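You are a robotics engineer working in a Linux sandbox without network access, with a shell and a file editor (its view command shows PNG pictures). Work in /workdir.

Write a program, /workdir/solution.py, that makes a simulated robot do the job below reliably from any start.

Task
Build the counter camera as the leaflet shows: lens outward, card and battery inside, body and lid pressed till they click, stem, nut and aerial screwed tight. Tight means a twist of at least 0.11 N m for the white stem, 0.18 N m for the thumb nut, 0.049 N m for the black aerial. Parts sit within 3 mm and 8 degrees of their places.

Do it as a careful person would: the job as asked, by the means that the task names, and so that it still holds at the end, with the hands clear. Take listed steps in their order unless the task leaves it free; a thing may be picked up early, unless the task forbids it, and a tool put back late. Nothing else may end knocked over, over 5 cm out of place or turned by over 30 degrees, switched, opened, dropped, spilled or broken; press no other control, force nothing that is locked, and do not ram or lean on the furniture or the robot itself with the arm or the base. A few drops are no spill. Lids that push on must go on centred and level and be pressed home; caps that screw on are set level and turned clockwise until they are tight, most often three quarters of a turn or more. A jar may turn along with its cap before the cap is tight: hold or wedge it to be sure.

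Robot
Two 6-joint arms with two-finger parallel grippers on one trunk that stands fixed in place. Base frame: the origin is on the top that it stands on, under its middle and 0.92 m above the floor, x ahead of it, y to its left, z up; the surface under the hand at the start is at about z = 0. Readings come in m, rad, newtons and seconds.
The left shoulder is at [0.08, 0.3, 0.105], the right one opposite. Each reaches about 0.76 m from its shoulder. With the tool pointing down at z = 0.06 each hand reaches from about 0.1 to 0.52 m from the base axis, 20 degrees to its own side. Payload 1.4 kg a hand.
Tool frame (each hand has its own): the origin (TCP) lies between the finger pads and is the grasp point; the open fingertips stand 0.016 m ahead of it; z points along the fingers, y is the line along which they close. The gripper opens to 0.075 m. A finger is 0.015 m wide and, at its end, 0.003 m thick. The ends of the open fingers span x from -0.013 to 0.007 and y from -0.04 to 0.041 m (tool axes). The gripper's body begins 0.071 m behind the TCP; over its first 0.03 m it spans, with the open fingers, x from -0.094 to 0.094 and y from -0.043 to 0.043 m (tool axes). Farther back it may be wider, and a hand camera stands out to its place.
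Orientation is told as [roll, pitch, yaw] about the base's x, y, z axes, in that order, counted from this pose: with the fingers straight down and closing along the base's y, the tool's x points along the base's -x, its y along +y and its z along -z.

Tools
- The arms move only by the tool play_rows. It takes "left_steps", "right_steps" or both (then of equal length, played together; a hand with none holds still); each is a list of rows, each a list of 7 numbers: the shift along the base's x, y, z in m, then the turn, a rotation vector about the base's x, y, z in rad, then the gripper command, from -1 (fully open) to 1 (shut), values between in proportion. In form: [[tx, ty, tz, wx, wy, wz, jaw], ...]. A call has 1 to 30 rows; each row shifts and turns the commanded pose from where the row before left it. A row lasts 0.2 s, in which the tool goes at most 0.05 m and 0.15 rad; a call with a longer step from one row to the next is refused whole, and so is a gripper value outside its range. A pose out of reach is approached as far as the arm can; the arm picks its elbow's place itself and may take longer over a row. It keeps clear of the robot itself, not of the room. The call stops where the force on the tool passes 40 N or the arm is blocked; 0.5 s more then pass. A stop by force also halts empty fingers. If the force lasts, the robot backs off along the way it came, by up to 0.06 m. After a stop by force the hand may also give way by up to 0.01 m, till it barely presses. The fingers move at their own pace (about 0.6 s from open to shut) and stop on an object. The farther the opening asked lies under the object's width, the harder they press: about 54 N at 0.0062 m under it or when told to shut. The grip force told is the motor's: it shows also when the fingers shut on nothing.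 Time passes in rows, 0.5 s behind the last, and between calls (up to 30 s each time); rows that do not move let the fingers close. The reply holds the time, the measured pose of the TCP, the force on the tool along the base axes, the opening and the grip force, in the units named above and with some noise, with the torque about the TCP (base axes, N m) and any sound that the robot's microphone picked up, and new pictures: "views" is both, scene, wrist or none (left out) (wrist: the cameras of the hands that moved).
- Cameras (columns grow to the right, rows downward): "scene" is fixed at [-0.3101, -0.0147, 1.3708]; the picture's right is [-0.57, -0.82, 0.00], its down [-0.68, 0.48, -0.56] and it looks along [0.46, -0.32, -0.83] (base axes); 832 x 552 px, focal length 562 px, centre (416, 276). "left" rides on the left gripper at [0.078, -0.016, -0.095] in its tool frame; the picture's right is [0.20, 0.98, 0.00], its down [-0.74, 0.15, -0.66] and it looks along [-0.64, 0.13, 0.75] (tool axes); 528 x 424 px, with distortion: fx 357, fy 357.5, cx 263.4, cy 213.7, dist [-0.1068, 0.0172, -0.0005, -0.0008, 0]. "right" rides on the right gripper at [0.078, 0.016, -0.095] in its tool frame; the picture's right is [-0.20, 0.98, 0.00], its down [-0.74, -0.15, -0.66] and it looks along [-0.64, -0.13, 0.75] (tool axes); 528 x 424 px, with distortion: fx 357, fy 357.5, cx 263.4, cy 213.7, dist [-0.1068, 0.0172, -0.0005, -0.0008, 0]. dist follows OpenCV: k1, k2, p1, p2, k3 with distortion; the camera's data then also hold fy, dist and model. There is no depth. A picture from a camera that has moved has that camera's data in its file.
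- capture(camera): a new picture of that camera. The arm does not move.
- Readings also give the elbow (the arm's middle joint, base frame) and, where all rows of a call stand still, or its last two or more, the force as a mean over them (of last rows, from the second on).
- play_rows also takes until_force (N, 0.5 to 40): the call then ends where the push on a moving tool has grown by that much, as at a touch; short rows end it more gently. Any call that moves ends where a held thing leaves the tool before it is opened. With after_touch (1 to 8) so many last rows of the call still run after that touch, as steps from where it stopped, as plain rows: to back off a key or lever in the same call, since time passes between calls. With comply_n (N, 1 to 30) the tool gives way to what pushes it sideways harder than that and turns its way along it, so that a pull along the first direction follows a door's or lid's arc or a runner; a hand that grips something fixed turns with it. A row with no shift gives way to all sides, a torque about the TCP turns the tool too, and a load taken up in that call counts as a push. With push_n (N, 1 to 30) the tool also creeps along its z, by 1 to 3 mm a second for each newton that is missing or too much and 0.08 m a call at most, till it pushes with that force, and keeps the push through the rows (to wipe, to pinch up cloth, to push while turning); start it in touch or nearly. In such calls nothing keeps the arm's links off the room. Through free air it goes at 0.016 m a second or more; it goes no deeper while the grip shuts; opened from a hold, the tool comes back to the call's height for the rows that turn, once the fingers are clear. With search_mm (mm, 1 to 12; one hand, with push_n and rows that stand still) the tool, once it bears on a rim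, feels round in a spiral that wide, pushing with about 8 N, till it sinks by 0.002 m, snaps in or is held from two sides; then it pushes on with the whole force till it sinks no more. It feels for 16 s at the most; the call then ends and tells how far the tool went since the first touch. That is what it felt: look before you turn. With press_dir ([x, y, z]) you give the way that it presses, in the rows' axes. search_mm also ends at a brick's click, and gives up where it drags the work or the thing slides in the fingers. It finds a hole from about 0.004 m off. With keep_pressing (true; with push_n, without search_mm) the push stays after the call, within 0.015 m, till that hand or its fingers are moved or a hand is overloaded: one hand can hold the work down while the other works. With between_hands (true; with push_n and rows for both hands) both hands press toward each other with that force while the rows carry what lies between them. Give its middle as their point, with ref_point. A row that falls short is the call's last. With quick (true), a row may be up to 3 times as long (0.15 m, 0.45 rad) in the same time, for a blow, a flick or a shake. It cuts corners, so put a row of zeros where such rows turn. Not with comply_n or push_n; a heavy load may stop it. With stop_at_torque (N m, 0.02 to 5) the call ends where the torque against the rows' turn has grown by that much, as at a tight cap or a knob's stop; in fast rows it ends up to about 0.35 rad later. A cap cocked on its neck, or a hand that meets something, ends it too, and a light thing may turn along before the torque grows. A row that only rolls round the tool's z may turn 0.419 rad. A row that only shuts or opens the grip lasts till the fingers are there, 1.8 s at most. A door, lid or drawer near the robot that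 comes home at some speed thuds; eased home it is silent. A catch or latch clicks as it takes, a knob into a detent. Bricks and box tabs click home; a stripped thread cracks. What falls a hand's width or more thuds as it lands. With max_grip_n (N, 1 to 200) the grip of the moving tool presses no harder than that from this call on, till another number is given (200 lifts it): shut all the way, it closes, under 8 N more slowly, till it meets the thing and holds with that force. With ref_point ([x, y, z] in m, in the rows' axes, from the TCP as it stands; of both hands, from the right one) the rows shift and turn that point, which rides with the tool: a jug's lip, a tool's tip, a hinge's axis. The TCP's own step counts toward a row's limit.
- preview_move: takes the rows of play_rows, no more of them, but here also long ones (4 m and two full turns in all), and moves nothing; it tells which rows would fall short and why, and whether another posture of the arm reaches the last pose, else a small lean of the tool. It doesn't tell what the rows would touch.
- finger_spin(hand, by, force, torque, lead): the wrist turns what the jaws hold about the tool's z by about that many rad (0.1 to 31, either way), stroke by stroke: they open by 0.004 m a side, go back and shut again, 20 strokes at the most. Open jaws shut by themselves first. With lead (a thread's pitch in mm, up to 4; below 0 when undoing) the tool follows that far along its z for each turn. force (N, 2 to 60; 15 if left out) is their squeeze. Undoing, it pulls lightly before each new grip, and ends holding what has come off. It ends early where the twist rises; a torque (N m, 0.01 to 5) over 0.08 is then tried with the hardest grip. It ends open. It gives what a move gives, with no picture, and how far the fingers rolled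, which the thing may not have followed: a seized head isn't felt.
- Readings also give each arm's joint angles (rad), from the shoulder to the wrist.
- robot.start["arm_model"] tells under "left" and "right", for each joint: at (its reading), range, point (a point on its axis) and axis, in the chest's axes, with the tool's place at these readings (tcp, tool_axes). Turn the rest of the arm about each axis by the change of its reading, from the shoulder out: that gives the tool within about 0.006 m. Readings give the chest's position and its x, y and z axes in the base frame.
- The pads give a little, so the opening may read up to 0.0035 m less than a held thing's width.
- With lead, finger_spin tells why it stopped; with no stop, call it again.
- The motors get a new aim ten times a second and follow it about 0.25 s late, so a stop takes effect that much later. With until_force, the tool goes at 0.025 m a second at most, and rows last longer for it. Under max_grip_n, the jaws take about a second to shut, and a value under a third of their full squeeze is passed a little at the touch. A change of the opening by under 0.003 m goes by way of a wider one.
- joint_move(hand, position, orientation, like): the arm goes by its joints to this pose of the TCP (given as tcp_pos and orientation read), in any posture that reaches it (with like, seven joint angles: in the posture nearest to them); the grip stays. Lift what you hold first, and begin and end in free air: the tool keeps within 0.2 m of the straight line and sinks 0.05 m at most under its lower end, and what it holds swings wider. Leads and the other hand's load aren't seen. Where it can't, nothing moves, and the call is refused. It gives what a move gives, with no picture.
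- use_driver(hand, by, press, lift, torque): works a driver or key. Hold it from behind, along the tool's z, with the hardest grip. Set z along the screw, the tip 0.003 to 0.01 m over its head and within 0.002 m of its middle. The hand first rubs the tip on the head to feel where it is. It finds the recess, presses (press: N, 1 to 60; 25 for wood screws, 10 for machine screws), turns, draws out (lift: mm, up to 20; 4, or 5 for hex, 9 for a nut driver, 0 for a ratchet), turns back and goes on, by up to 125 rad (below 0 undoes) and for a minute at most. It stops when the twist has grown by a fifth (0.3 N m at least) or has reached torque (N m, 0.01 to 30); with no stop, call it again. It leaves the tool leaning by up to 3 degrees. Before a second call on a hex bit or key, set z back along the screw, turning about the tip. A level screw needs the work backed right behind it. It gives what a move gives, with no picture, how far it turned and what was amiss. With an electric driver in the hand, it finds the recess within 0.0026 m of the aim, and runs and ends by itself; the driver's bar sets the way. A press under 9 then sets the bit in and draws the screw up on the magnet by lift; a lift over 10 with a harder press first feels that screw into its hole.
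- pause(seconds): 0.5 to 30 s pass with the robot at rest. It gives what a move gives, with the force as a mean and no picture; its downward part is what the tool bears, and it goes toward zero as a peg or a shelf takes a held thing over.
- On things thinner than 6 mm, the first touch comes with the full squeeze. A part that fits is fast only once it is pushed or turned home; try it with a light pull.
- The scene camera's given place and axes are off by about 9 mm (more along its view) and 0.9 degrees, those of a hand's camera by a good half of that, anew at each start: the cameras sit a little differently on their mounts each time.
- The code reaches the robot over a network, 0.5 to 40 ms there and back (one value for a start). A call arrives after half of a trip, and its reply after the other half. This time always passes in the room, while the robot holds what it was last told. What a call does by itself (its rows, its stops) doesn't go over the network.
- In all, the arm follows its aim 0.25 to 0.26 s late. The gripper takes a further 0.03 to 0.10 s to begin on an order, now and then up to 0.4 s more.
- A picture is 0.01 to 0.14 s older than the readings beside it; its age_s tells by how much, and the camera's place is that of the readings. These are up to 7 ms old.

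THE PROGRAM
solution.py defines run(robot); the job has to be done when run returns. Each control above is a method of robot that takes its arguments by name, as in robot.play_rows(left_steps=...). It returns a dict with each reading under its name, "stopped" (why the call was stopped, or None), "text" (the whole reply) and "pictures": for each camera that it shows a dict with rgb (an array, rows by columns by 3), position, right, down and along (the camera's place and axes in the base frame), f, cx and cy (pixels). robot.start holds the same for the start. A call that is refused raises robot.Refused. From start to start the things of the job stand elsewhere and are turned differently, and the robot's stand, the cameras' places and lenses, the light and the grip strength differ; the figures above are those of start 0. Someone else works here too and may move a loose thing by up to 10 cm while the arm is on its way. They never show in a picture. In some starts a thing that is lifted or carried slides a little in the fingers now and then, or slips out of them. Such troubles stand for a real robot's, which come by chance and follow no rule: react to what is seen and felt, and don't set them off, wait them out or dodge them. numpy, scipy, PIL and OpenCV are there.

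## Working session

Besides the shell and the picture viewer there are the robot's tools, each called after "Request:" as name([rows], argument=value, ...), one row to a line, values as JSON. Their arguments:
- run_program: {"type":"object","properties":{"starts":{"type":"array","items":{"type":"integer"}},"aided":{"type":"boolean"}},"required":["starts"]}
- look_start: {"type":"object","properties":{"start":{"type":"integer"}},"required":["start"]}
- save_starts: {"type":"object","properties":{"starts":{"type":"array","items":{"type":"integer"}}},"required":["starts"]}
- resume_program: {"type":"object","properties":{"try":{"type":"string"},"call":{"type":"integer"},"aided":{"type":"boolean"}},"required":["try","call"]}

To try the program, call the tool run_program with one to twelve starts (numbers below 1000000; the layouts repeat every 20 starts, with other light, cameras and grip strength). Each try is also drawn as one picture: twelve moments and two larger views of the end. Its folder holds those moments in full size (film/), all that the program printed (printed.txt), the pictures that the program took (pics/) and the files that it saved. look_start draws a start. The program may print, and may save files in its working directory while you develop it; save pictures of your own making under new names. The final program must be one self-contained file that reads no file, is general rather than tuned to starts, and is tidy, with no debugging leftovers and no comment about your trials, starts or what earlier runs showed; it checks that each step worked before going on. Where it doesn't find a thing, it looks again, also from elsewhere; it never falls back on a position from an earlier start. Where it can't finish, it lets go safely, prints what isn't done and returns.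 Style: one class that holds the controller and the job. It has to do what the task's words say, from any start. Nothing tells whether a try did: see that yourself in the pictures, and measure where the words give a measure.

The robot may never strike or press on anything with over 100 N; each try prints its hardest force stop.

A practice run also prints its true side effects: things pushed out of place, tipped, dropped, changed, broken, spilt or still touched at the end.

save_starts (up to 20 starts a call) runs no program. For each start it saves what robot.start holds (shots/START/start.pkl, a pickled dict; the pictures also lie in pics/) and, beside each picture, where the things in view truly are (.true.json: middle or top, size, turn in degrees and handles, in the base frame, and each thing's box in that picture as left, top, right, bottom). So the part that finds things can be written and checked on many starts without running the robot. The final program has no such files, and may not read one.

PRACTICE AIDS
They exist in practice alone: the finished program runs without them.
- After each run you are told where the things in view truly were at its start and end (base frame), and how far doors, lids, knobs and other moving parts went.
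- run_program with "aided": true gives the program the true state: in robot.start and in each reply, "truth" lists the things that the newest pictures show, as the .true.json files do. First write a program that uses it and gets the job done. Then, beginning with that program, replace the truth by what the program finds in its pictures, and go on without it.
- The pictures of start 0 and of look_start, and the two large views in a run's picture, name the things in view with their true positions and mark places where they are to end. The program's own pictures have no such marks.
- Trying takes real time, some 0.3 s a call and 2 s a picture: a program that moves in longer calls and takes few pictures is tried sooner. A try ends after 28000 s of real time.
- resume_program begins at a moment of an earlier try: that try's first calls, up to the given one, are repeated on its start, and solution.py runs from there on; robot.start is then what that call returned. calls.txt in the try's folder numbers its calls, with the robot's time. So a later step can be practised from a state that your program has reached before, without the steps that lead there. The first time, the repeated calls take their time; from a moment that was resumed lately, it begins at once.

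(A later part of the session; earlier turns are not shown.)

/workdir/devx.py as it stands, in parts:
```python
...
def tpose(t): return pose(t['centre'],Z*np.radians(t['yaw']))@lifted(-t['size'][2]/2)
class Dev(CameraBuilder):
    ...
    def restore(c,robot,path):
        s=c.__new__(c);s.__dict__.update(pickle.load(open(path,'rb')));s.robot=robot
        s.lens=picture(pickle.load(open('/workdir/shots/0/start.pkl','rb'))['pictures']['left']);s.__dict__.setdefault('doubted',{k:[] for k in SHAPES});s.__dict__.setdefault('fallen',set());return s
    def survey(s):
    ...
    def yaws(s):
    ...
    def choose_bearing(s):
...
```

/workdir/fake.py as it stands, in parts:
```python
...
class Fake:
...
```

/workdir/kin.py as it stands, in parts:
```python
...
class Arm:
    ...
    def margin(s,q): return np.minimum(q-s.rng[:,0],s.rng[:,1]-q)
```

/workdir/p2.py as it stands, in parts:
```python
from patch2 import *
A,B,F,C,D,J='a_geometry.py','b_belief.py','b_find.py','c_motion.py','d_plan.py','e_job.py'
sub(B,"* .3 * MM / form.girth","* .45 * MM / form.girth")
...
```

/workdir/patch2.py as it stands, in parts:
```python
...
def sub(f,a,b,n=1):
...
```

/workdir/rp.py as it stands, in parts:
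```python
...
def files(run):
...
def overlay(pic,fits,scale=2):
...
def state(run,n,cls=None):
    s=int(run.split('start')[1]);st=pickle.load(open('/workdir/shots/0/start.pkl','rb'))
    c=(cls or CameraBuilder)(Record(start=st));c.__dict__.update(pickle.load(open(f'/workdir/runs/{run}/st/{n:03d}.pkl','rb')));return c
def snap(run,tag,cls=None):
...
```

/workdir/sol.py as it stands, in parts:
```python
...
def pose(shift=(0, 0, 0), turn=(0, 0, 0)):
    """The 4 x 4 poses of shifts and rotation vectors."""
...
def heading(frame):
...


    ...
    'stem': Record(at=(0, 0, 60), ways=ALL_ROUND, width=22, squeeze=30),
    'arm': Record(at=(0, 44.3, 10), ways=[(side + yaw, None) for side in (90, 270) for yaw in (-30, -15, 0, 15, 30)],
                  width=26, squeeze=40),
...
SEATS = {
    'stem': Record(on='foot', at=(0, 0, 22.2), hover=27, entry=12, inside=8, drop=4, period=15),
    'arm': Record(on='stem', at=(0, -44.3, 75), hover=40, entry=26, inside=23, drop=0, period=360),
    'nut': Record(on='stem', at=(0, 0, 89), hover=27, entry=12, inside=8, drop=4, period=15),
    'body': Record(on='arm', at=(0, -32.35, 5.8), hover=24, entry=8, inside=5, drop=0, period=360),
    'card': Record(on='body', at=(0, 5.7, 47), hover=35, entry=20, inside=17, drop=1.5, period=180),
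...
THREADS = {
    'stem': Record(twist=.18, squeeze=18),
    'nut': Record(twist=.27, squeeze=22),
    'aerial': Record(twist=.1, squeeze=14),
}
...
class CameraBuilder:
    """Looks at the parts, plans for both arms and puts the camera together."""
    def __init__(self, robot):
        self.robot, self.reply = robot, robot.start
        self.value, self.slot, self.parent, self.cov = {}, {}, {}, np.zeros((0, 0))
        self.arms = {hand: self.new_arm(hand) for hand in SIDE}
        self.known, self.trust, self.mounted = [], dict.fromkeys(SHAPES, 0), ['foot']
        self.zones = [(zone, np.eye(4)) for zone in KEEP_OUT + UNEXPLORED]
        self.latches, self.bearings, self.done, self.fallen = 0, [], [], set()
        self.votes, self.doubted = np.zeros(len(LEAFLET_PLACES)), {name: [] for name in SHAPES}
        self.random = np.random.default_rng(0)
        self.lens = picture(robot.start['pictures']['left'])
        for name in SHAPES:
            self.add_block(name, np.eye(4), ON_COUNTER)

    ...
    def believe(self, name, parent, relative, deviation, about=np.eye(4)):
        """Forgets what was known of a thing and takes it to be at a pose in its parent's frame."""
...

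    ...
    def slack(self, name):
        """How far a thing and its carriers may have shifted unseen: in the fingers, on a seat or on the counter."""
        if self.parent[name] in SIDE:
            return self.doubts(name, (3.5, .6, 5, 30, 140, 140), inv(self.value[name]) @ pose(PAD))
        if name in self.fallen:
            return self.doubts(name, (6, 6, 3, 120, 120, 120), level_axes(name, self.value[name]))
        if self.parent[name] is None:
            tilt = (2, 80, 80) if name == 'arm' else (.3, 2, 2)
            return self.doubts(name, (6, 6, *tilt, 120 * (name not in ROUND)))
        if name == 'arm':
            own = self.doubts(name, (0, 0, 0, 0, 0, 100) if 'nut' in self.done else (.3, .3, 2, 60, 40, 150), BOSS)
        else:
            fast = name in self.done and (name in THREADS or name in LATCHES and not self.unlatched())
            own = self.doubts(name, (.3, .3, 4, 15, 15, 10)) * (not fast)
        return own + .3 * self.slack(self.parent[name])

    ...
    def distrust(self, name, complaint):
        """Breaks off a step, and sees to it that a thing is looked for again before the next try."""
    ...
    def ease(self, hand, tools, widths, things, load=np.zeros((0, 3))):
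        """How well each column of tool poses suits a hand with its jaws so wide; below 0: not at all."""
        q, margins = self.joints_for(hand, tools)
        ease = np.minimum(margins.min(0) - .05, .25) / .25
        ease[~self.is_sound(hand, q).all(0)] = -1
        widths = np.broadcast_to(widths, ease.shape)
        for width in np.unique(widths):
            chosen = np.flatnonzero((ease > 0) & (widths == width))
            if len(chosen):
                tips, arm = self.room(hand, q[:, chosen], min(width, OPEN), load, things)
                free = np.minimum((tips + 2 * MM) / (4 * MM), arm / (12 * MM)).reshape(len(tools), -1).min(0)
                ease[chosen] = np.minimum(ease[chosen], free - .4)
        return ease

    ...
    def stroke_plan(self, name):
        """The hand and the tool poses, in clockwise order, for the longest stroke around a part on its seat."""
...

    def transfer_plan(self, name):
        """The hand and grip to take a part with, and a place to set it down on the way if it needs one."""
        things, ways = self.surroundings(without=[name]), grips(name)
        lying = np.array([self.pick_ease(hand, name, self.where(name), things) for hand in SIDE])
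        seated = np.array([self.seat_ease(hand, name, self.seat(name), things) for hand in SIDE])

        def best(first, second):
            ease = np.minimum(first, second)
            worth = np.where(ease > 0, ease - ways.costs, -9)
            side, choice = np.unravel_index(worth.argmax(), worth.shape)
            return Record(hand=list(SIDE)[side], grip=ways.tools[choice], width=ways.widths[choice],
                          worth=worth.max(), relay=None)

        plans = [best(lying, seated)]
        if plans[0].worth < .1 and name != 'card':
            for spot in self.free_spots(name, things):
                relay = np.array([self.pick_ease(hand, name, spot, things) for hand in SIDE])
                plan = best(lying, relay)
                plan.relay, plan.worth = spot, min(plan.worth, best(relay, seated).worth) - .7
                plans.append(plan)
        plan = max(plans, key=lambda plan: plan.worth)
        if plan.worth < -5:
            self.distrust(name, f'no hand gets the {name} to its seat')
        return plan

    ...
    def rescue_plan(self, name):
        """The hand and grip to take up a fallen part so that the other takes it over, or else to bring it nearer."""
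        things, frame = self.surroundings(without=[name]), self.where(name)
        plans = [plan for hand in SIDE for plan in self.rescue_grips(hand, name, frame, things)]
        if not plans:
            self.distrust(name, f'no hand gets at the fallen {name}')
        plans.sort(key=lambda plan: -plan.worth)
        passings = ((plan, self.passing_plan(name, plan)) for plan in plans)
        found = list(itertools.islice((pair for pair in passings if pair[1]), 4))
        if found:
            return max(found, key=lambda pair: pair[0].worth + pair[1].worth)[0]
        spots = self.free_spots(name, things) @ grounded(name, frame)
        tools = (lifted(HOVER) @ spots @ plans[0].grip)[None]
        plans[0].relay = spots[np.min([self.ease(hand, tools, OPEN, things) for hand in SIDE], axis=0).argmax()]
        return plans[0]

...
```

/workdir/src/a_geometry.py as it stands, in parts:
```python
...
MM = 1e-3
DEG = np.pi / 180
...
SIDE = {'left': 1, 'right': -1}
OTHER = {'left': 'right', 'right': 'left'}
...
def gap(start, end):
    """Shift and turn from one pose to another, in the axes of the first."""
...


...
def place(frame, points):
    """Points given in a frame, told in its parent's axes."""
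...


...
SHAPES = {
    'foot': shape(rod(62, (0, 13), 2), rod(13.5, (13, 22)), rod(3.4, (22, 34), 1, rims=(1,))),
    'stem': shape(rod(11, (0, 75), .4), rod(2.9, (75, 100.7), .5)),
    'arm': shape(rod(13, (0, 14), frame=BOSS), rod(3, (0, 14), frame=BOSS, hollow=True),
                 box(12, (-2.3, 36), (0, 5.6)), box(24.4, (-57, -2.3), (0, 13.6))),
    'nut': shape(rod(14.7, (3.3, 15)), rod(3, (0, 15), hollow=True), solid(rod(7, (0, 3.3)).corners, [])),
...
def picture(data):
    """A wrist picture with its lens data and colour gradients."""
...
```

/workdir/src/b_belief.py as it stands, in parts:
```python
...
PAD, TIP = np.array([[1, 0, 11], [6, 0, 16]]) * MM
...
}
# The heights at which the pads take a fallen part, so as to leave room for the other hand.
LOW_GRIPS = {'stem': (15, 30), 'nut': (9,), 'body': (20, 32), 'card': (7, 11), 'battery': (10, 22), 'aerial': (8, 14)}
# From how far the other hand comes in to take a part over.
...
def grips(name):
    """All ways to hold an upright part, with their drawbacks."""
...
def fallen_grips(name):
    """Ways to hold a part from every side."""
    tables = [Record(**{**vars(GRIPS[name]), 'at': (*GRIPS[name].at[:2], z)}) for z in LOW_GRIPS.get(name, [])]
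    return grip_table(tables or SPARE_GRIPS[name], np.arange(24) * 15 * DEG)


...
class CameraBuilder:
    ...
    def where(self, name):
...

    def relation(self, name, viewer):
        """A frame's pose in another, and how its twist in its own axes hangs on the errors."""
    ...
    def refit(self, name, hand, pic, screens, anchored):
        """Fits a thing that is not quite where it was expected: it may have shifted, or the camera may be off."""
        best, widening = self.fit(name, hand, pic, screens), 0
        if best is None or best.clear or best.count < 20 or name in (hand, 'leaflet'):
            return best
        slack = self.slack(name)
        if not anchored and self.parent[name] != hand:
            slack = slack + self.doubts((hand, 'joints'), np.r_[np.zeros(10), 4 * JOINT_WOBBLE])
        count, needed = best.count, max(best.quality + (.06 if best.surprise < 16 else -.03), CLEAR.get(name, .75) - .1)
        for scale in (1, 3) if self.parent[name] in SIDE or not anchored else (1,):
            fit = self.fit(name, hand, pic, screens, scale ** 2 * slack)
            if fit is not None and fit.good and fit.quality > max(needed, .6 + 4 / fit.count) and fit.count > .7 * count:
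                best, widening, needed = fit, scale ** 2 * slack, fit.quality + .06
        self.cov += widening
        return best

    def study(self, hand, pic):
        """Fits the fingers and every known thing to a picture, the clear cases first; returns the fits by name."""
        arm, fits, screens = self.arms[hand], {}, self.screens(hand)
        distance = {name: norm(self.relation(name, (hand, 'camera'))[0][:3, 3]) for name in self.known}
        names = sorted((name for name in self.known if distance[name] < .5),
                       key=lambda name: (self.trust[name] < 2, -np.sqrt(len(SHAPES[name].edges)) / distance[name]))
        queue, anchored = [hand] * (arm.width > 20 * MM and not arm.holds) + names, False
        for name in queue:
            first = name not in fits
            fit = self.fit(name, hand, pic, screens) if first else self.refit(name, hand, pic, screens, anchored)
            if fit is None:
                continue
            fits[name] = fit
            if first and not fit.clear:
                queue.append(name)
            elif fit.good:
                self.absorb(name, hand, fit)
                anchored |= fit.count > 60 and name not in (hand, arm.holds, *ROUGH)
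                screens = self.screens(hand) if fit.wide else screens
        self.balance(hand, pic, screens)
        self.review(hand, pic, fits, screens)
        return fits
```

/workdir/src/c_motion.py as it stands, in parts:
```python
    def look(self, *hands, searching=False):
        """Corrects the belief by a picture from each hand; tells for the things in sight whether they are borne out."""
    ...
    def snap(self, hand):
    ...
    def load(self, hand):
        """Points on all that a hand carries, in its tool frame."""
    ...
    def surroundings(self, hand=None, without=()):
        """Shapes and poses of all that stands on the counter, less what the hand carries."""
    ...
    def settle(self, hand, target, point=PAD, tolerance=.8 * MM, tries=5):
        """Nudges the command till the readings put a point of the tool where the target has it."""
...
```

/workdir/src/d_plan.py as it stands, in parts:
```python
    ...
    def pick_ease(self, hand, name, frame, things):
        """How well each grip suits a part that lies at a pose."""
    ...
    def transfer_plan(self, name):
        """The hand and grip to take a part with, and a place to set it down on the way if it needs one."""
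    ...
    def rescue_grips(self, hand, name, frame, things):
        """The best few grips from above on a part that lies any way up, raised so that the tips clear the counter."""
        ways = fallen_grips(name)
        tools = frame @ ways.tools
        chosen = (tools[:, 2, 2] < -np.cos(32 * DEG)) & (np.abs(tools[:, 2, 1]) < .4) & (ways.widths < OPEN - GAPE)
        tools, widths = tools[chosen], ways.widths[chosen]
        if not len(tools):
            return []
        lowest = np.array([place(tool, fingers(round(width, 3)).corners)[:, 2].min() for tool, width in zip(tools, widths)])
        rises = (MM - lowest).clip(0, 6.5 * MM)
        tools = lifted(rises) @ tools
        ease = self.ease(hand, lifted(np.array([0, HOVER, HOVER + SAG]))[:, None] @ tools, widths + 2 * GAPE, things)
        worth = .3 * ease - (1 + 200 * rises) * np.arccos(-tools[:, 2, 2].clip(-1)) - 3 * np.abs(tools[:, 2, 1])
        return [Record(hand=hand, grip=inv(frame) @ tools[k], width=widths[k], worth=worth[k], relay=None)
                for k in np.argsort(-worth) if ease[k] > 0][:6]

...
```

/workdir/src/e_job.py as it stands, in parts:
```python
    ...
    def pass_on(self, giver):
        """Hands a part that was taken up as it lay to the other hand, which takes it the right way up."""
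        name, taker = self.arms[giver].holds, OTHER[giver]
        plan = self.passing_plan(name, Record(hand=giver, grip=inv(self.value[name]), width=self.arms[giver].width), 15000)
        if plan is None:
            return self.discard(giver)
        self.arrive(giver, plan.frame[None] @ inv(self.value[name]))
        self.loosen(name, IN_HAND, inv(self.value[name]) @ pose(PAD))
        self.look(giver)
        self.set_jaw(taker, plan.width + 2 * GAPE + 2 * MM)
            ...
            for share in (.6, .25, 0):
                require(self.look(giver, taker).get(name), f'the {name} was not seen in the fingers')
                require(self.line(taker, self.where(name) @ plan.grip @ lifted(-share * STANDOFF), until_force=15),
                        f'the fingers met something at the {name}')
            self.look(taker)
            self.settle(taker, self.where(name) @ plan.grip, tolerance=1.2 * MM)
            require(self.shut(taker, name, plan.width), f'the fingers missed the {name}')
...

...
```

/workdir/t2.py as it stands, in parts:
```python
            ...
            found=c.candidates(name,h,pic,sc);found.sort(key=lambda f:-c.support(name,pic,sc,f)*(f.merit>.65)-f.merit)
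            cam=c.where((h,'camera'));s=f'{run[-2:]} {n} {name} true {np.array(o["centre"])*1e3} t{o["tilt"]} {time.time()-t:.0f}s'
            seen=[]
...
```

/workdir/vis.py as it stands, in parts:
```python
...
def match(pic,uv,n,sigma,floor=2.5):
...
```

View /workdir/v/m.png

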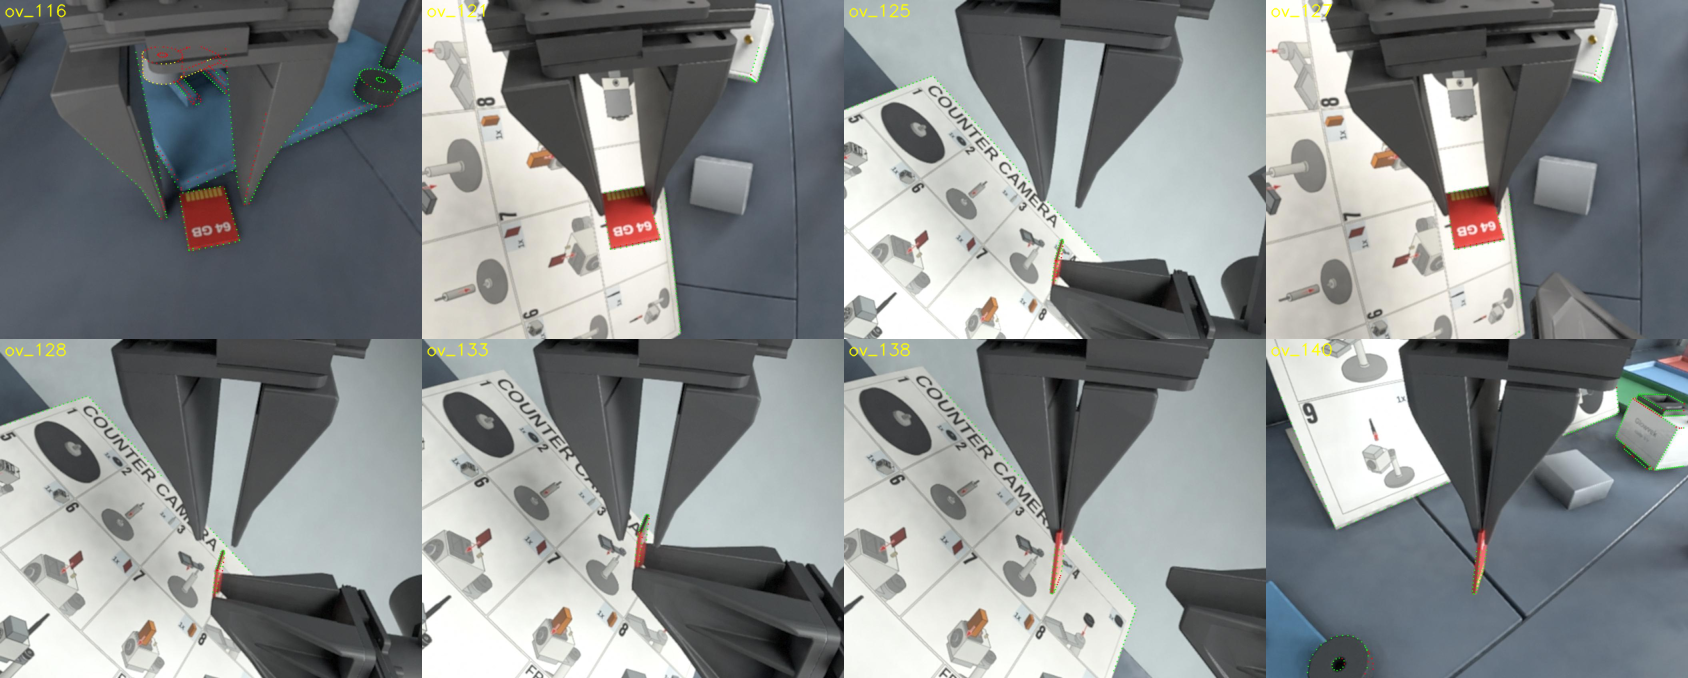

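```bash
cd /workdir; export OMP_NUM_THREADS=1; cat > p1.py <<'EOF'
from patch2 import *
A,B,F,C,D,E='a_geometry.py','b_belief.py','b_find.py','c_motion.py','d_plan.py','e_job.py'
sub(B,"name in (hand, 'leaflet'):","name in (*SIDE, 'leaflet'):")
sub(B,"""        queue, anchored = [hand] * (arm.width > 20 * MM and not arm.holds) + names, False
""","""        queue = [hand] * (arm.width > 20 * MM and not arm.holds) + names + [OTHER[hand]] * (arm.holds in self.fallen)
        anchored = False
""")
sub(B,"LOW_GRIPS = {'stem': (15, 30), 'nut': (9,), 'body': (20, 32), 'card': (7, 11), 'battery': (10, 22), 'aerial': (8, 14)}","FALLEN_GRIPS = {'stem': (15, 30, 60), 'nut': (9,), 'body': (20, 32), 'card': (7, 11, 24), 'battery': (10, 22, 45),\n                'aerial': (8, 14, 34, 55)}")
sub(B,"LOW_GRIPS.get","FALLEN_GRIPS.get")
sub(B,"# The heights at which the pads take a fallen part, so as to leave room for the other hand.","# The heights at which the pads take a fallen part; the lower ones leave room for the other hand.")
sub(D,"""- 3 * np.abs(tools[:, 2, 1])
""","""- 3 * np.abs(tools[:, 2, 1])
        worth -= 20 * (place(ways.tools[chosen], PAD[None])[:, 0, 2] - SHAPES[name].middle[2] + 8 * MM).clip(0)
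""")
EOF
python3 p1.py; sh mk.sh; cat > t4.py <<'EOF'
from rp import *
ims=[]
for run in ['030_start49','030_start65']:
    F=files(run)
    for n in F:
        if not os.path.exists(f'runs/{run}/st/{n:03d}.pkl'):continue
        c=state(run,n);h=F[n].split('_')[-1][:-5]
        if h=='scene' or c.arms[h].holds not in c.fallen:continue
        o=OTHER[h];T0=c.relation(o,h)[0]
        if norm(T0[:3,3])>.07:continue
        pic=picture(load(run,n)[1]);f=c.study(h,pic);g=f.get(o)
        print(run[-2:],n,c.arms[h].holds,g and '%d %.2f %.1f %s'%(g.count,g.quality,g.surprise,g.good),gap(T0,c.relation(o,h)[0])*1e3)
        if g:im=cv2.resize(overlay(pic,[g]),None,fx=.33,fy=.33,interpolation=cv2.INTER_AREA);cv2.putText(im,f'{run[-2:]} {n}',(2,12),0,.4,(0,255,0));ims.append(im)
ims=ims[:15];ims+=[ims[0]*0]*(-len(ims)%5)
cv2.imwrite('v/m.png',np.vstack([np.hstack(ims[i:i+5]) for i in range(0,len(ims),5)]))
EOF
python3 t4.py
```

```text
49 127 card 20 0.87 5.1 True [ 1.5  0.3 -2.  -1.1 -3.5  1.9]
49 130 card 35 0.91 4.5 True [ 1.7  0.4 -1.6 -2.7 -0.8  1.9]
49 190 battery 12 0.81 0.7 True [-1.2  0.4 -0.7 -3.   7.1 -1.7]
49 265 lid 40 0.83 3.8 True [ 0.7  0.1  0.3  0.4 -0.7 -2.2]
49 268 lid 28 1.00 7.9 True [-0.5  0.4  0.9  0.2 -1.1  0.1]
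49 367 aerial 39 0.90 17.8 True [ 0.3 -0.7  1.9  2.9  2.9  3.6]
49 370 aerial 33 0.78 7.1 True [-2.4 -1.7 -0.1  4.6 -3.7 -2.2]
49 434 stem 41 0.85 0.8 True [ 0.2 -0.3  0.5  0.5  0.6  1.2]
65 101 card 33 0.91 1.2 True [-0.4 -0.2  0.6  1.  -1.1 -1. ]
65 160 battery 35 1.00 0.8 True [ 0.1  0.7 -0.1 -0.2  0.7 -1. ]
65 238 lid 65 0.92 4.9 True [ 0.3  0.7 -0.6  1.   1.9  2.1]
65 241 lid 44 0.80 3.5 True [ 0.3  0.9 -0.2  0.2  0.1  1. ]
65 379 aerial 18 0.49 2.0 False [ 0.1  0.3 -0.   0.6  0.2  2. ]
65 453 stem 28 1.00 1.6 True [-0.   0.6  0.5 -1.9  0.1 -0.3]
```

View /workdir/v/m.png

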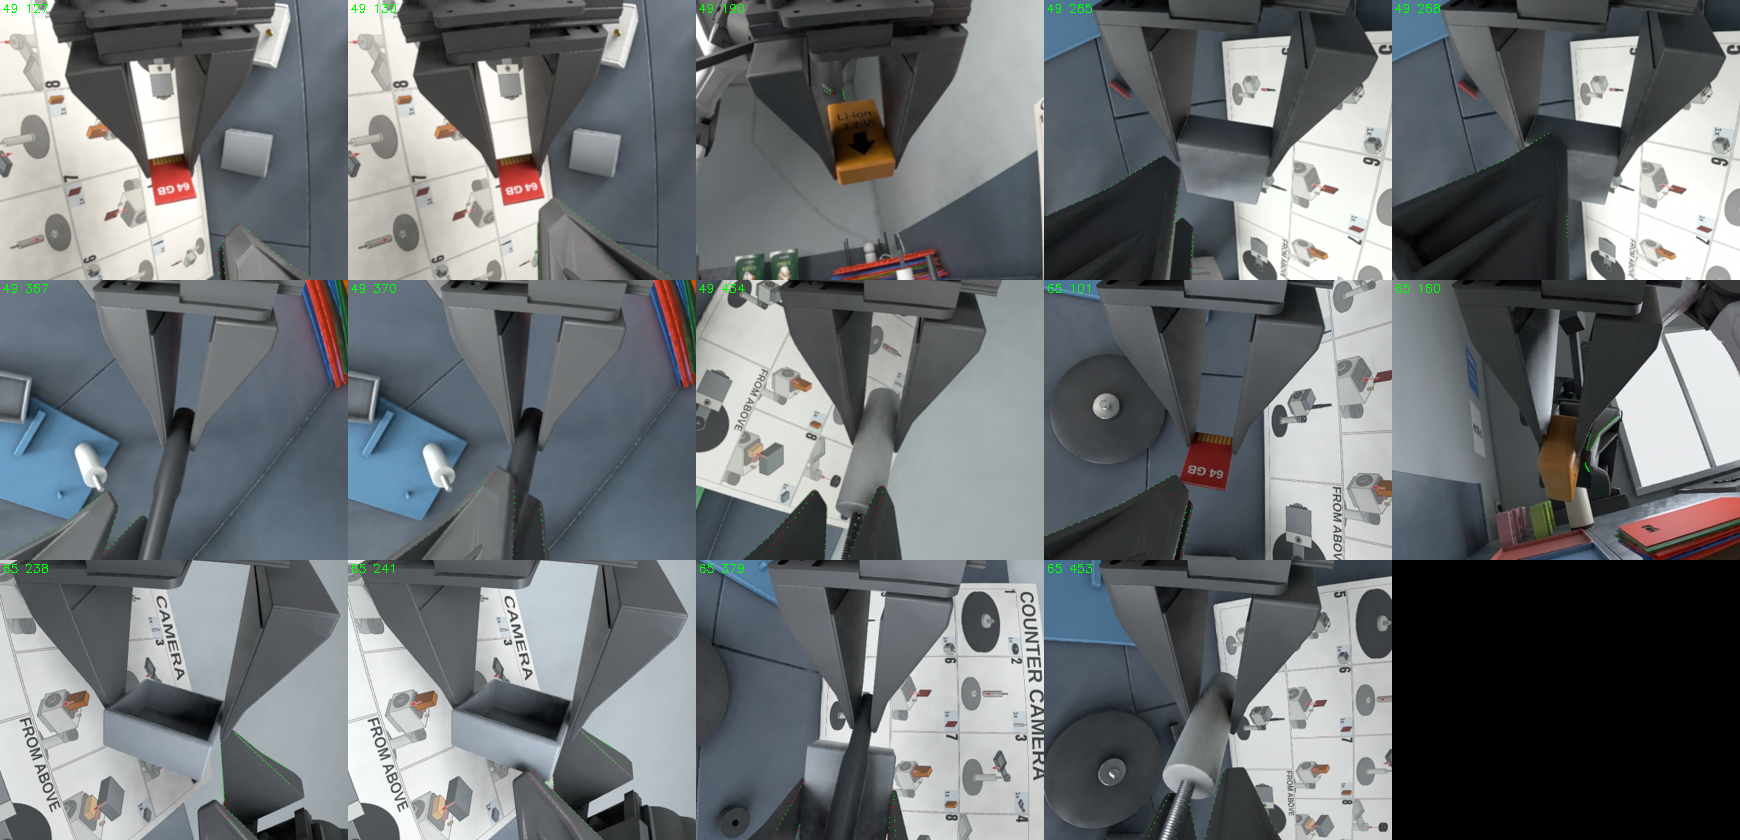

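```bash
cd /workdir; export OMP_NUM_THREADS=1; cat > p1.py <<'EOF'
from patch2 import *
A,B,F,C,D,E='a_geometry.py','b_belief.py','b_find.py','c_motion.py','d_plan.py','e_job.py'
sub(E,"""            self.look(taker)
            self.settle(taker""","""            self.look(giver, taker)
            self.settle(taker""")
EOF
python3 p1.py; sh mk.sh; cat why.py; grep "^PRINT\|^bearing\|^PICK" runs/028_start81/log.txt | head -30; sed -n '/trust/p' runs/028_start81/log.txt | cut -c1-120;  cat > t4.py <<'EOF'
from rp import *
c=snap('028_start81','lid');c.fallen=set()
g=grips('lid');things=c.surroundings(without=['lid'])
for h in SIDE:
    e=c.pick_ease(h,'lid',c.where('lid'),things);k=np.argsort(-e)[:6]
    print(h,[(round(e[i],2),round(g.yaws[i]/DEG),round(g.pitches[i]/DEG),int(g.spare[i])) for i in k])
p=c.transfer_plan('lid');print(p.hand,p.worth,p.relay is not None)
EOF
python3 t4.py
```

```text
from rp import *
run,tag,name=sys.argv[1:4]
c=snap(run,tag);print(c.where(name)[:3,3]*1e3,heading(c.where(name))/DEG,c.truth[name],c.trust[name])
g=grips(name);things=c.surroundings(without=[name])
for h in SIDE:
    tools=lifted(np.array([0,HOVER,max(HOVER+SAG,clearing(name))]))[:,None]@c.where(name)@g.tools
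    q,m=c.joints_for(h,tools);se=c.seat_ease(h,name,c.seat(name),things);pe=c.pick_ease(h,name,c.where(name),things)
    for k in range(len(g.yaws)):
        if m[:,k].min()>-.1:
            tips,arm=c.room(h,q[:,k],min(g.widths[k]+2*GAPE,OPEN),np.zeros((0,3)),things)
            lo,hi=c.arms[h].limits;j=np.minimum(q[:,k]-lo,hi-q[:,k]).min(0).argmin()
            print(h[0],'yaw %.0f p %.0f'%(g.yaws[k]/DEG,g.pitches[k]/DEG),'marg %.2f j%d'%(m[:,k].min(),j),'sound',c.is_sound(h,q[:,k]).all()*1,'tips %.0f arm %.0f'%(tips.min()*1e3,arm.min()*1e3),'pick %.2f seat %.2f'%(pe[k],se[k]))
PICK 66 left stem yaw 0 pitch 20
bearing -105
PICK 198 left arm yaw 300 pitch -30
PRINT Setback: the arm was not where it had been seen
PICK 204 left arm yaw 270 pitch 0
PICK 219 left arm yaw 90 pitch 20
PRINT Setback: the arm slipped out of the fingers
PICK 234 left arm yaw 75 pitch 20
PICK 291 right nut yaw 15 pitch 20
PICK 481 left body yaw 90 pitch 40
PICK 521 right card yaw 180 pitch 30
PICK 571 right battery yaw 0 pitch 30
PRINT Setback: no hand gets the lid to its seat
PRINT Setback: no hand gets the lid to its seat
PRINT Setback: no hand gets the lid to its seat
PRINT Setback: found no lid
PRINT Setback: no hand gets the lid to its seat
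PRINT Setback: no hand gets the lid to its seat
PRINT Setback: no hand gets the lid to its seat
PRINT Giving up: too many setbacks. Not done: lid, aerial
    stem [443 257  58] y30 t1 | true [450, 261, 59] -93.0 0 trust 4
    aerial [439 197  52] y-132 t0 | true [446, 202, 52] -93.0 0 trust 4
    battery [450  -9  28] y64 t0 | true [461, -4, 29] 64.0 0 trust 4
    leaflet [617 -69 132] y-95 t0 | true [621, -61, 133] -93.0 0 trust 4
    arm [214 260  23] y94 t7 | true [220, 256, 15] 95.0 8 trust 4
    block [ 259 -173   10] y-57 t0 | true [272, -169, 10] -56.0 0 trust 4
    body [ 430 -166   37] y-116 t0 | true [443, -161, 36] -115.0 0 trust 4
    lid [101 -17  12] y111 t0 | true [112, -16, 12] 112.0 0 trust 4
    nut [220 -74   8] y81 t0 | true [232, -72, 8] 66.0 0 trust 4
    board [356 232   6] y-94 t0 | true [363, 236, 10] -93.0 0 trust 4
    foot [340  16  17] y0 t0 | true [350, 20, 17] -90.0 0 trust 4
    card [ 238 -187   24] y-57 t1 | true [251, -184, 24] -56.0 0 trust 2
left [(np.float64(-0.02), 180, 70, 0), (np.float64(-0.04), 180, -15, 1), (np.float64(-0.14), 270, 30, 1), (np.float64(-0.18), 90, 40, 1), (np.float64(-0.19), 180, 70, 1), (np.float64(-0.32), 90, 40, 0)]
right [(np.float64(0.61), 0, 40, 1), (np.float64(0.02), 0, 50, 1), (np.float64(0.02), 0, 50, 1), (np.float64(-0.04), 90, 10, 1), (np.float64(-0.06), 0, -30, 1), (np.float64(-0.18), 0, -30, 0)]
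right -0.36554790616862437 True
```

```bash
cd /workdir; export OMP_NUM_THREADS=1; python3 - <<'EOF'
import glob,re,numpy as np
D=[]
for f in sorted(glob.glob('runs/02[4-8]*/log.txt')):
    d=[]
    for l in open(f):
        m=re.match(r'    (\w+) \[(.*?)\] .*true \[(.*?)\].*trust',l)
        if m and m[1] in('lid','battery','nut','foot','card','body','stem','aerial'):
            b=np.array(m[2].split(),float);t=np.array(m[3].split(','),float)
            if np.abs(b-t).max()<25:d.append(np.r_[t[0],b-t])
    if d:d=np.array(d);D.append(d[d[:,0].argsort()[:2]].mean(0))
D=np.array(D);print(len(D),D.mean(0).round(1),D.std(0).round(1),D[:,1].round())
EOF
cat > plan.py <<'EOF'
"""planning only, on the true layouts"""
from fake import *
import devx;devx.say=lambda *a:0
def go(n,off):
    r=Fake(n);c=CameraBuilder(r);t=time.time()
    for k,o in r.T.items():c.believe(k,None,pose(off)@tpose(o),(1,1,.3,2,2,5));c.trust[k]=4
    miss=[k for k in SHAPES if k not in c.known]
    c.find=lambda *a:0;c.survey();s='%2d %s '%(n,miss or '')
    for name in SEATS:
        if name in miss:continue
        if name=='arm':c.choose_bearing();s+='b%d '%(heading(c.where('stem'))/DEG)
        try:p=c.transfer_plan(name);s+='%s %s%.1f%s '%(name[:3],p.hand[0],p.worth,'R'*(p.relay is not None))
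        except RuntimeError as e:s+=name+' FAIL '
        c.believe(name,SEATS[name].on,pose(np.multiply(SEATS[name].at,MM)),(1,1,1,1,1,1));c.mounted.append(name)
        if name in THREADS:
            try:s+='(%d) '%len(c.stroke_plan(name).tools)
            except RuntimeError:s+='(FAIL) '
    print(s,'%.0fs'%(time.time()-t),flush=True)
for n in map(int,sys.argv[2:]):go(n,np.array([float(sys.argv[1]),0,0])*MM)
EOF
python3 plan.py -12 0 1 2 3 4 5 6 7 8 9 > /tmp/a.txt 2>&1 & python3 plan.py -12 10 11 12 13 14 15 16 17 18 19 > /tmp/b.txt 2>&1; wait; cat /tmp/a.txt /tmp/b.txt
```

```text
16 [185.2  -4.5  -0.6  -0.6] [24.3  5.7  2.5  0.6] [ -2.  -4.  -1.   2.   1.  -6. -10.  -2. -12. -16.   4. -12.  -4.   3.
  -4. -12.]
 0  ste l0.9 (10) b-120 arm l0.8 nut l0.9 (10) bod l0.7 car r0.4 bat l-0.2 lid l0.8 aer l0.7 (8)  22s
 1 ['card', 'leaflet'] ste l0.9 (10) b-104 arm l0.1R nut l0.9 (9) bod l0.7 bat r0.4 lid r-0.5R aer l0.7 (8)  37s
 2 ['block', 'leaflet'] ste l0.9 (10) b0 arm l0.8 nut l0.9 (10) bod r0.7 car l0.3 bat l0.3 lid l0.7 aer l0.7 (7)  17s
 3 ['block', 'leaflet'] ste l0.9 (10) b135 arm r0.6 nut l0.8 (8) bod r0.7 car r-0.1 bat r0.4 lid l0.8 aer l0.7 (7)  20s
 4 ['block', 'leaflet'] ste l0.8 (10) b-59 arm l0.5 nut l0.7 (10) bod r0.8 car l0.4 bat l0.3 lid r0.8 aer l0.6 (8)  16s
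 5 ['card', 'block', 'leaflet'] ste l0.9 (10) b-104 arm l0.8 nut l0.9 (10) bod l0.7 bat l-0.6R lid l0.6 aer l0.7 (7)  20s
 6 ['leaflet'] ste l0.9 (10) b165 arm l0.8 nut l0.9 (9) bod r0.7 car l0.4 bat r0.1 lid r-0.1R aer l0.7 (8)  26s
 7 ['block', 'leaflet'] ste l0.9 (10) b-135 arm l0.8 nut l0.9 (10) bod r0.0R car r0.4 bat l0.4 lid r0.6 aer l0.7 (7)  18s
 8  ste l0.9 (10) b45 arm l0.5 nut l0.9 (10) bod r0.1R car r0.4 bat l-0.4 lid r0.6 aer l0.7 (6)  26s
 9  ste l0.8 (10) b150 arm r0.6 nut l0.7 (6) bod r0.2 car r-0.5 bat l0.2 lid l0.4 aer r0.7 (4)  20s
10 ['card', 'block', 'leaflet'] ste l0.9 (10) b164 arm l0.5 nut l0.9 (10) bod r0.7 bat l0.4 lid l0.8 aer l0.4 (7)  22s
11 ['nut', 'leaflet'] ste l0.8 (10) b-75 arm r0.6 bod r0.8 car r-0.1 bat l0.3 lid r0.1 aer l0.7 (7)  27s
12  ste l0.9 (10) b45 arm l0.8 nut l0.9 (10) bod r-0.0R car r0.4 bat r0.4 lid l0.7 aer l0.7 (7)  21s
13 ['block', 'leaflet'] ste l0.9 (10) b45 arm l0.7 nut l0.9 (8) bod r0.1R car r0.4 bat l0.4 lid r0.4 aer l0.7 (7)  25s
14 ['block', 'leaflet'] ste l0.9 (10) b-149 arm l0.9 nut l0.9 (10) bod l0.8 car r0.1 bat r-0.3 lid l0.2 aer l0.7 (8)  20s
15 ['block', 'leaflet'] ste l0.9 (10) b119 arm l0.3 nut l0.9 (10) bod r0.8 car l0.4 bat l0.3 lid r0.7 aer l0.7 (8)  18s
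16  ste l0.9 (10) b-30 arm l0.8 nut l0.9 (10) bod r0.8 car l0.4 bat r-0.1 lid l0.7 aer l0.7 (8)  24s
17 ['leaflet'] ste l0.9 (10) b165 arm l0.9 nut l0.9 (10) bod l0.2 car l0.3 bat r0.3 lid r0.8 aer l0.7 (8)  18s
18 ['block', 'leaflet'] ste l0.9 (10) b45 arm l0.8 nut l0.2 (10) bod l0.7 car r0.4 bat r0.2 lid l0.7 aer l0.7 (8)  20s
19 ['card', 'block', 'leaflet'] ste l0.8 (10) b135 arm l0.3 nut r0.9 (9) bod r0.7 bat r0.1 lid l0.7 aer l0.6 (8)  15s
```

```bash
cd /workdir; export OMP_NUM_THREADS=1; cat > p1.py <<'EOF'
from patch2 import *
A,B,F,C,D,E='a_geometry.py','b_belief.py','b_find.py','c_motion.py','d_plan.py','e_job.py'
sub(B,"'arm': Record(at=(0, 44.3, 10)","'arm': Record(at=(0, 44.3, 11)")
sub(B,"        self.latches, self.bearings, self.done, self.fallen = 0, [], [], set()","        self.latches, self.bearings, self.done, self.fallen, self.leeway = 0, [], [], set(), 0")
sub(D,"arm / (12 * MM))","(arm + self.leeway) / (12 * MM))")
sub(D,"""            self.distrust(name, f'no hand gets the {name} to its seat')""","""            self.cramped(name)""")
sub(D,"""            self.distrust(name, f'no hand gets at the fallen {name}')""","""            self.cramped(name)""")
sub(D,"""    def transfer_plan(self, name):""",'''    def cramped(self, name):
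        """Breaks off for lack of room at a part; the next plan may use up some of the arm's margin."""
        self.leeway = min(self.leeway + 3 * MM, 6 * MM)
        self.distrust(name, f'no hand gets the {name} to its seat')

    def transfer_plan(self, name):''')
sub(E,"""        if name == 'arm':
            self.choose_bearing()
""","""        self.leeway = 0
        if name == 'arm':
            self.choose_bearing()
""")
EOF
grep -q "def cramped" src/d_plan.py || python3 p1.py; sh mk.sh; grep -c "leeway" sol.py
sed -i "s/s.__dict__.setdefault('fallen',set());/s.__dict__.setdefault('fallen',set());s.__dict__.setdefault('leeway',0);/" devx.py
python3 fake.py 0 & python3 fake.py 9; wait; grep -h "^PRINT\|Error\|FAKE" /tmp/fk0/log.txt /tmp/fk9/log.txt | head; cp soldev.py solution.py; cat rep.sh
```

```text
4
The camera is built.
The camera is built.
PRINT Setback: the stem had come loose
PRINT The camera is built.
PRINT Setback: the stem had come loose
PRINT Setback: the stem had come loose
PRINT The camera is built.
#!/bin/sh
# short digest of runs: rep.sh NNN
for d in runs/$1*; do echo "== $d: $(grep -c ADOPT $d/log.txt) adopt; $(grep snapshot $d/log.txt | grep -v back | awk '{printf "%s@%s ",$3,$5}') $(grep snapshot $d/log.txt | tail -1 | awk '{print $6,$7}')"; grep -A1 "PRINT\|Error" $d/log.txt | grep -v "^--\|^#" | sed 's/PRINT Setback: //; s/=== snapshot back[0-9]* call/@/; s/ t[0-9]* cpu[0-9]*//' | tr '\n' ' ' | cut -c1-700; echo; grep HEARD $d/log.txt | sed "s/HEARD //; s/[][']//g" | tr '\n' ';'; echo; done
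```

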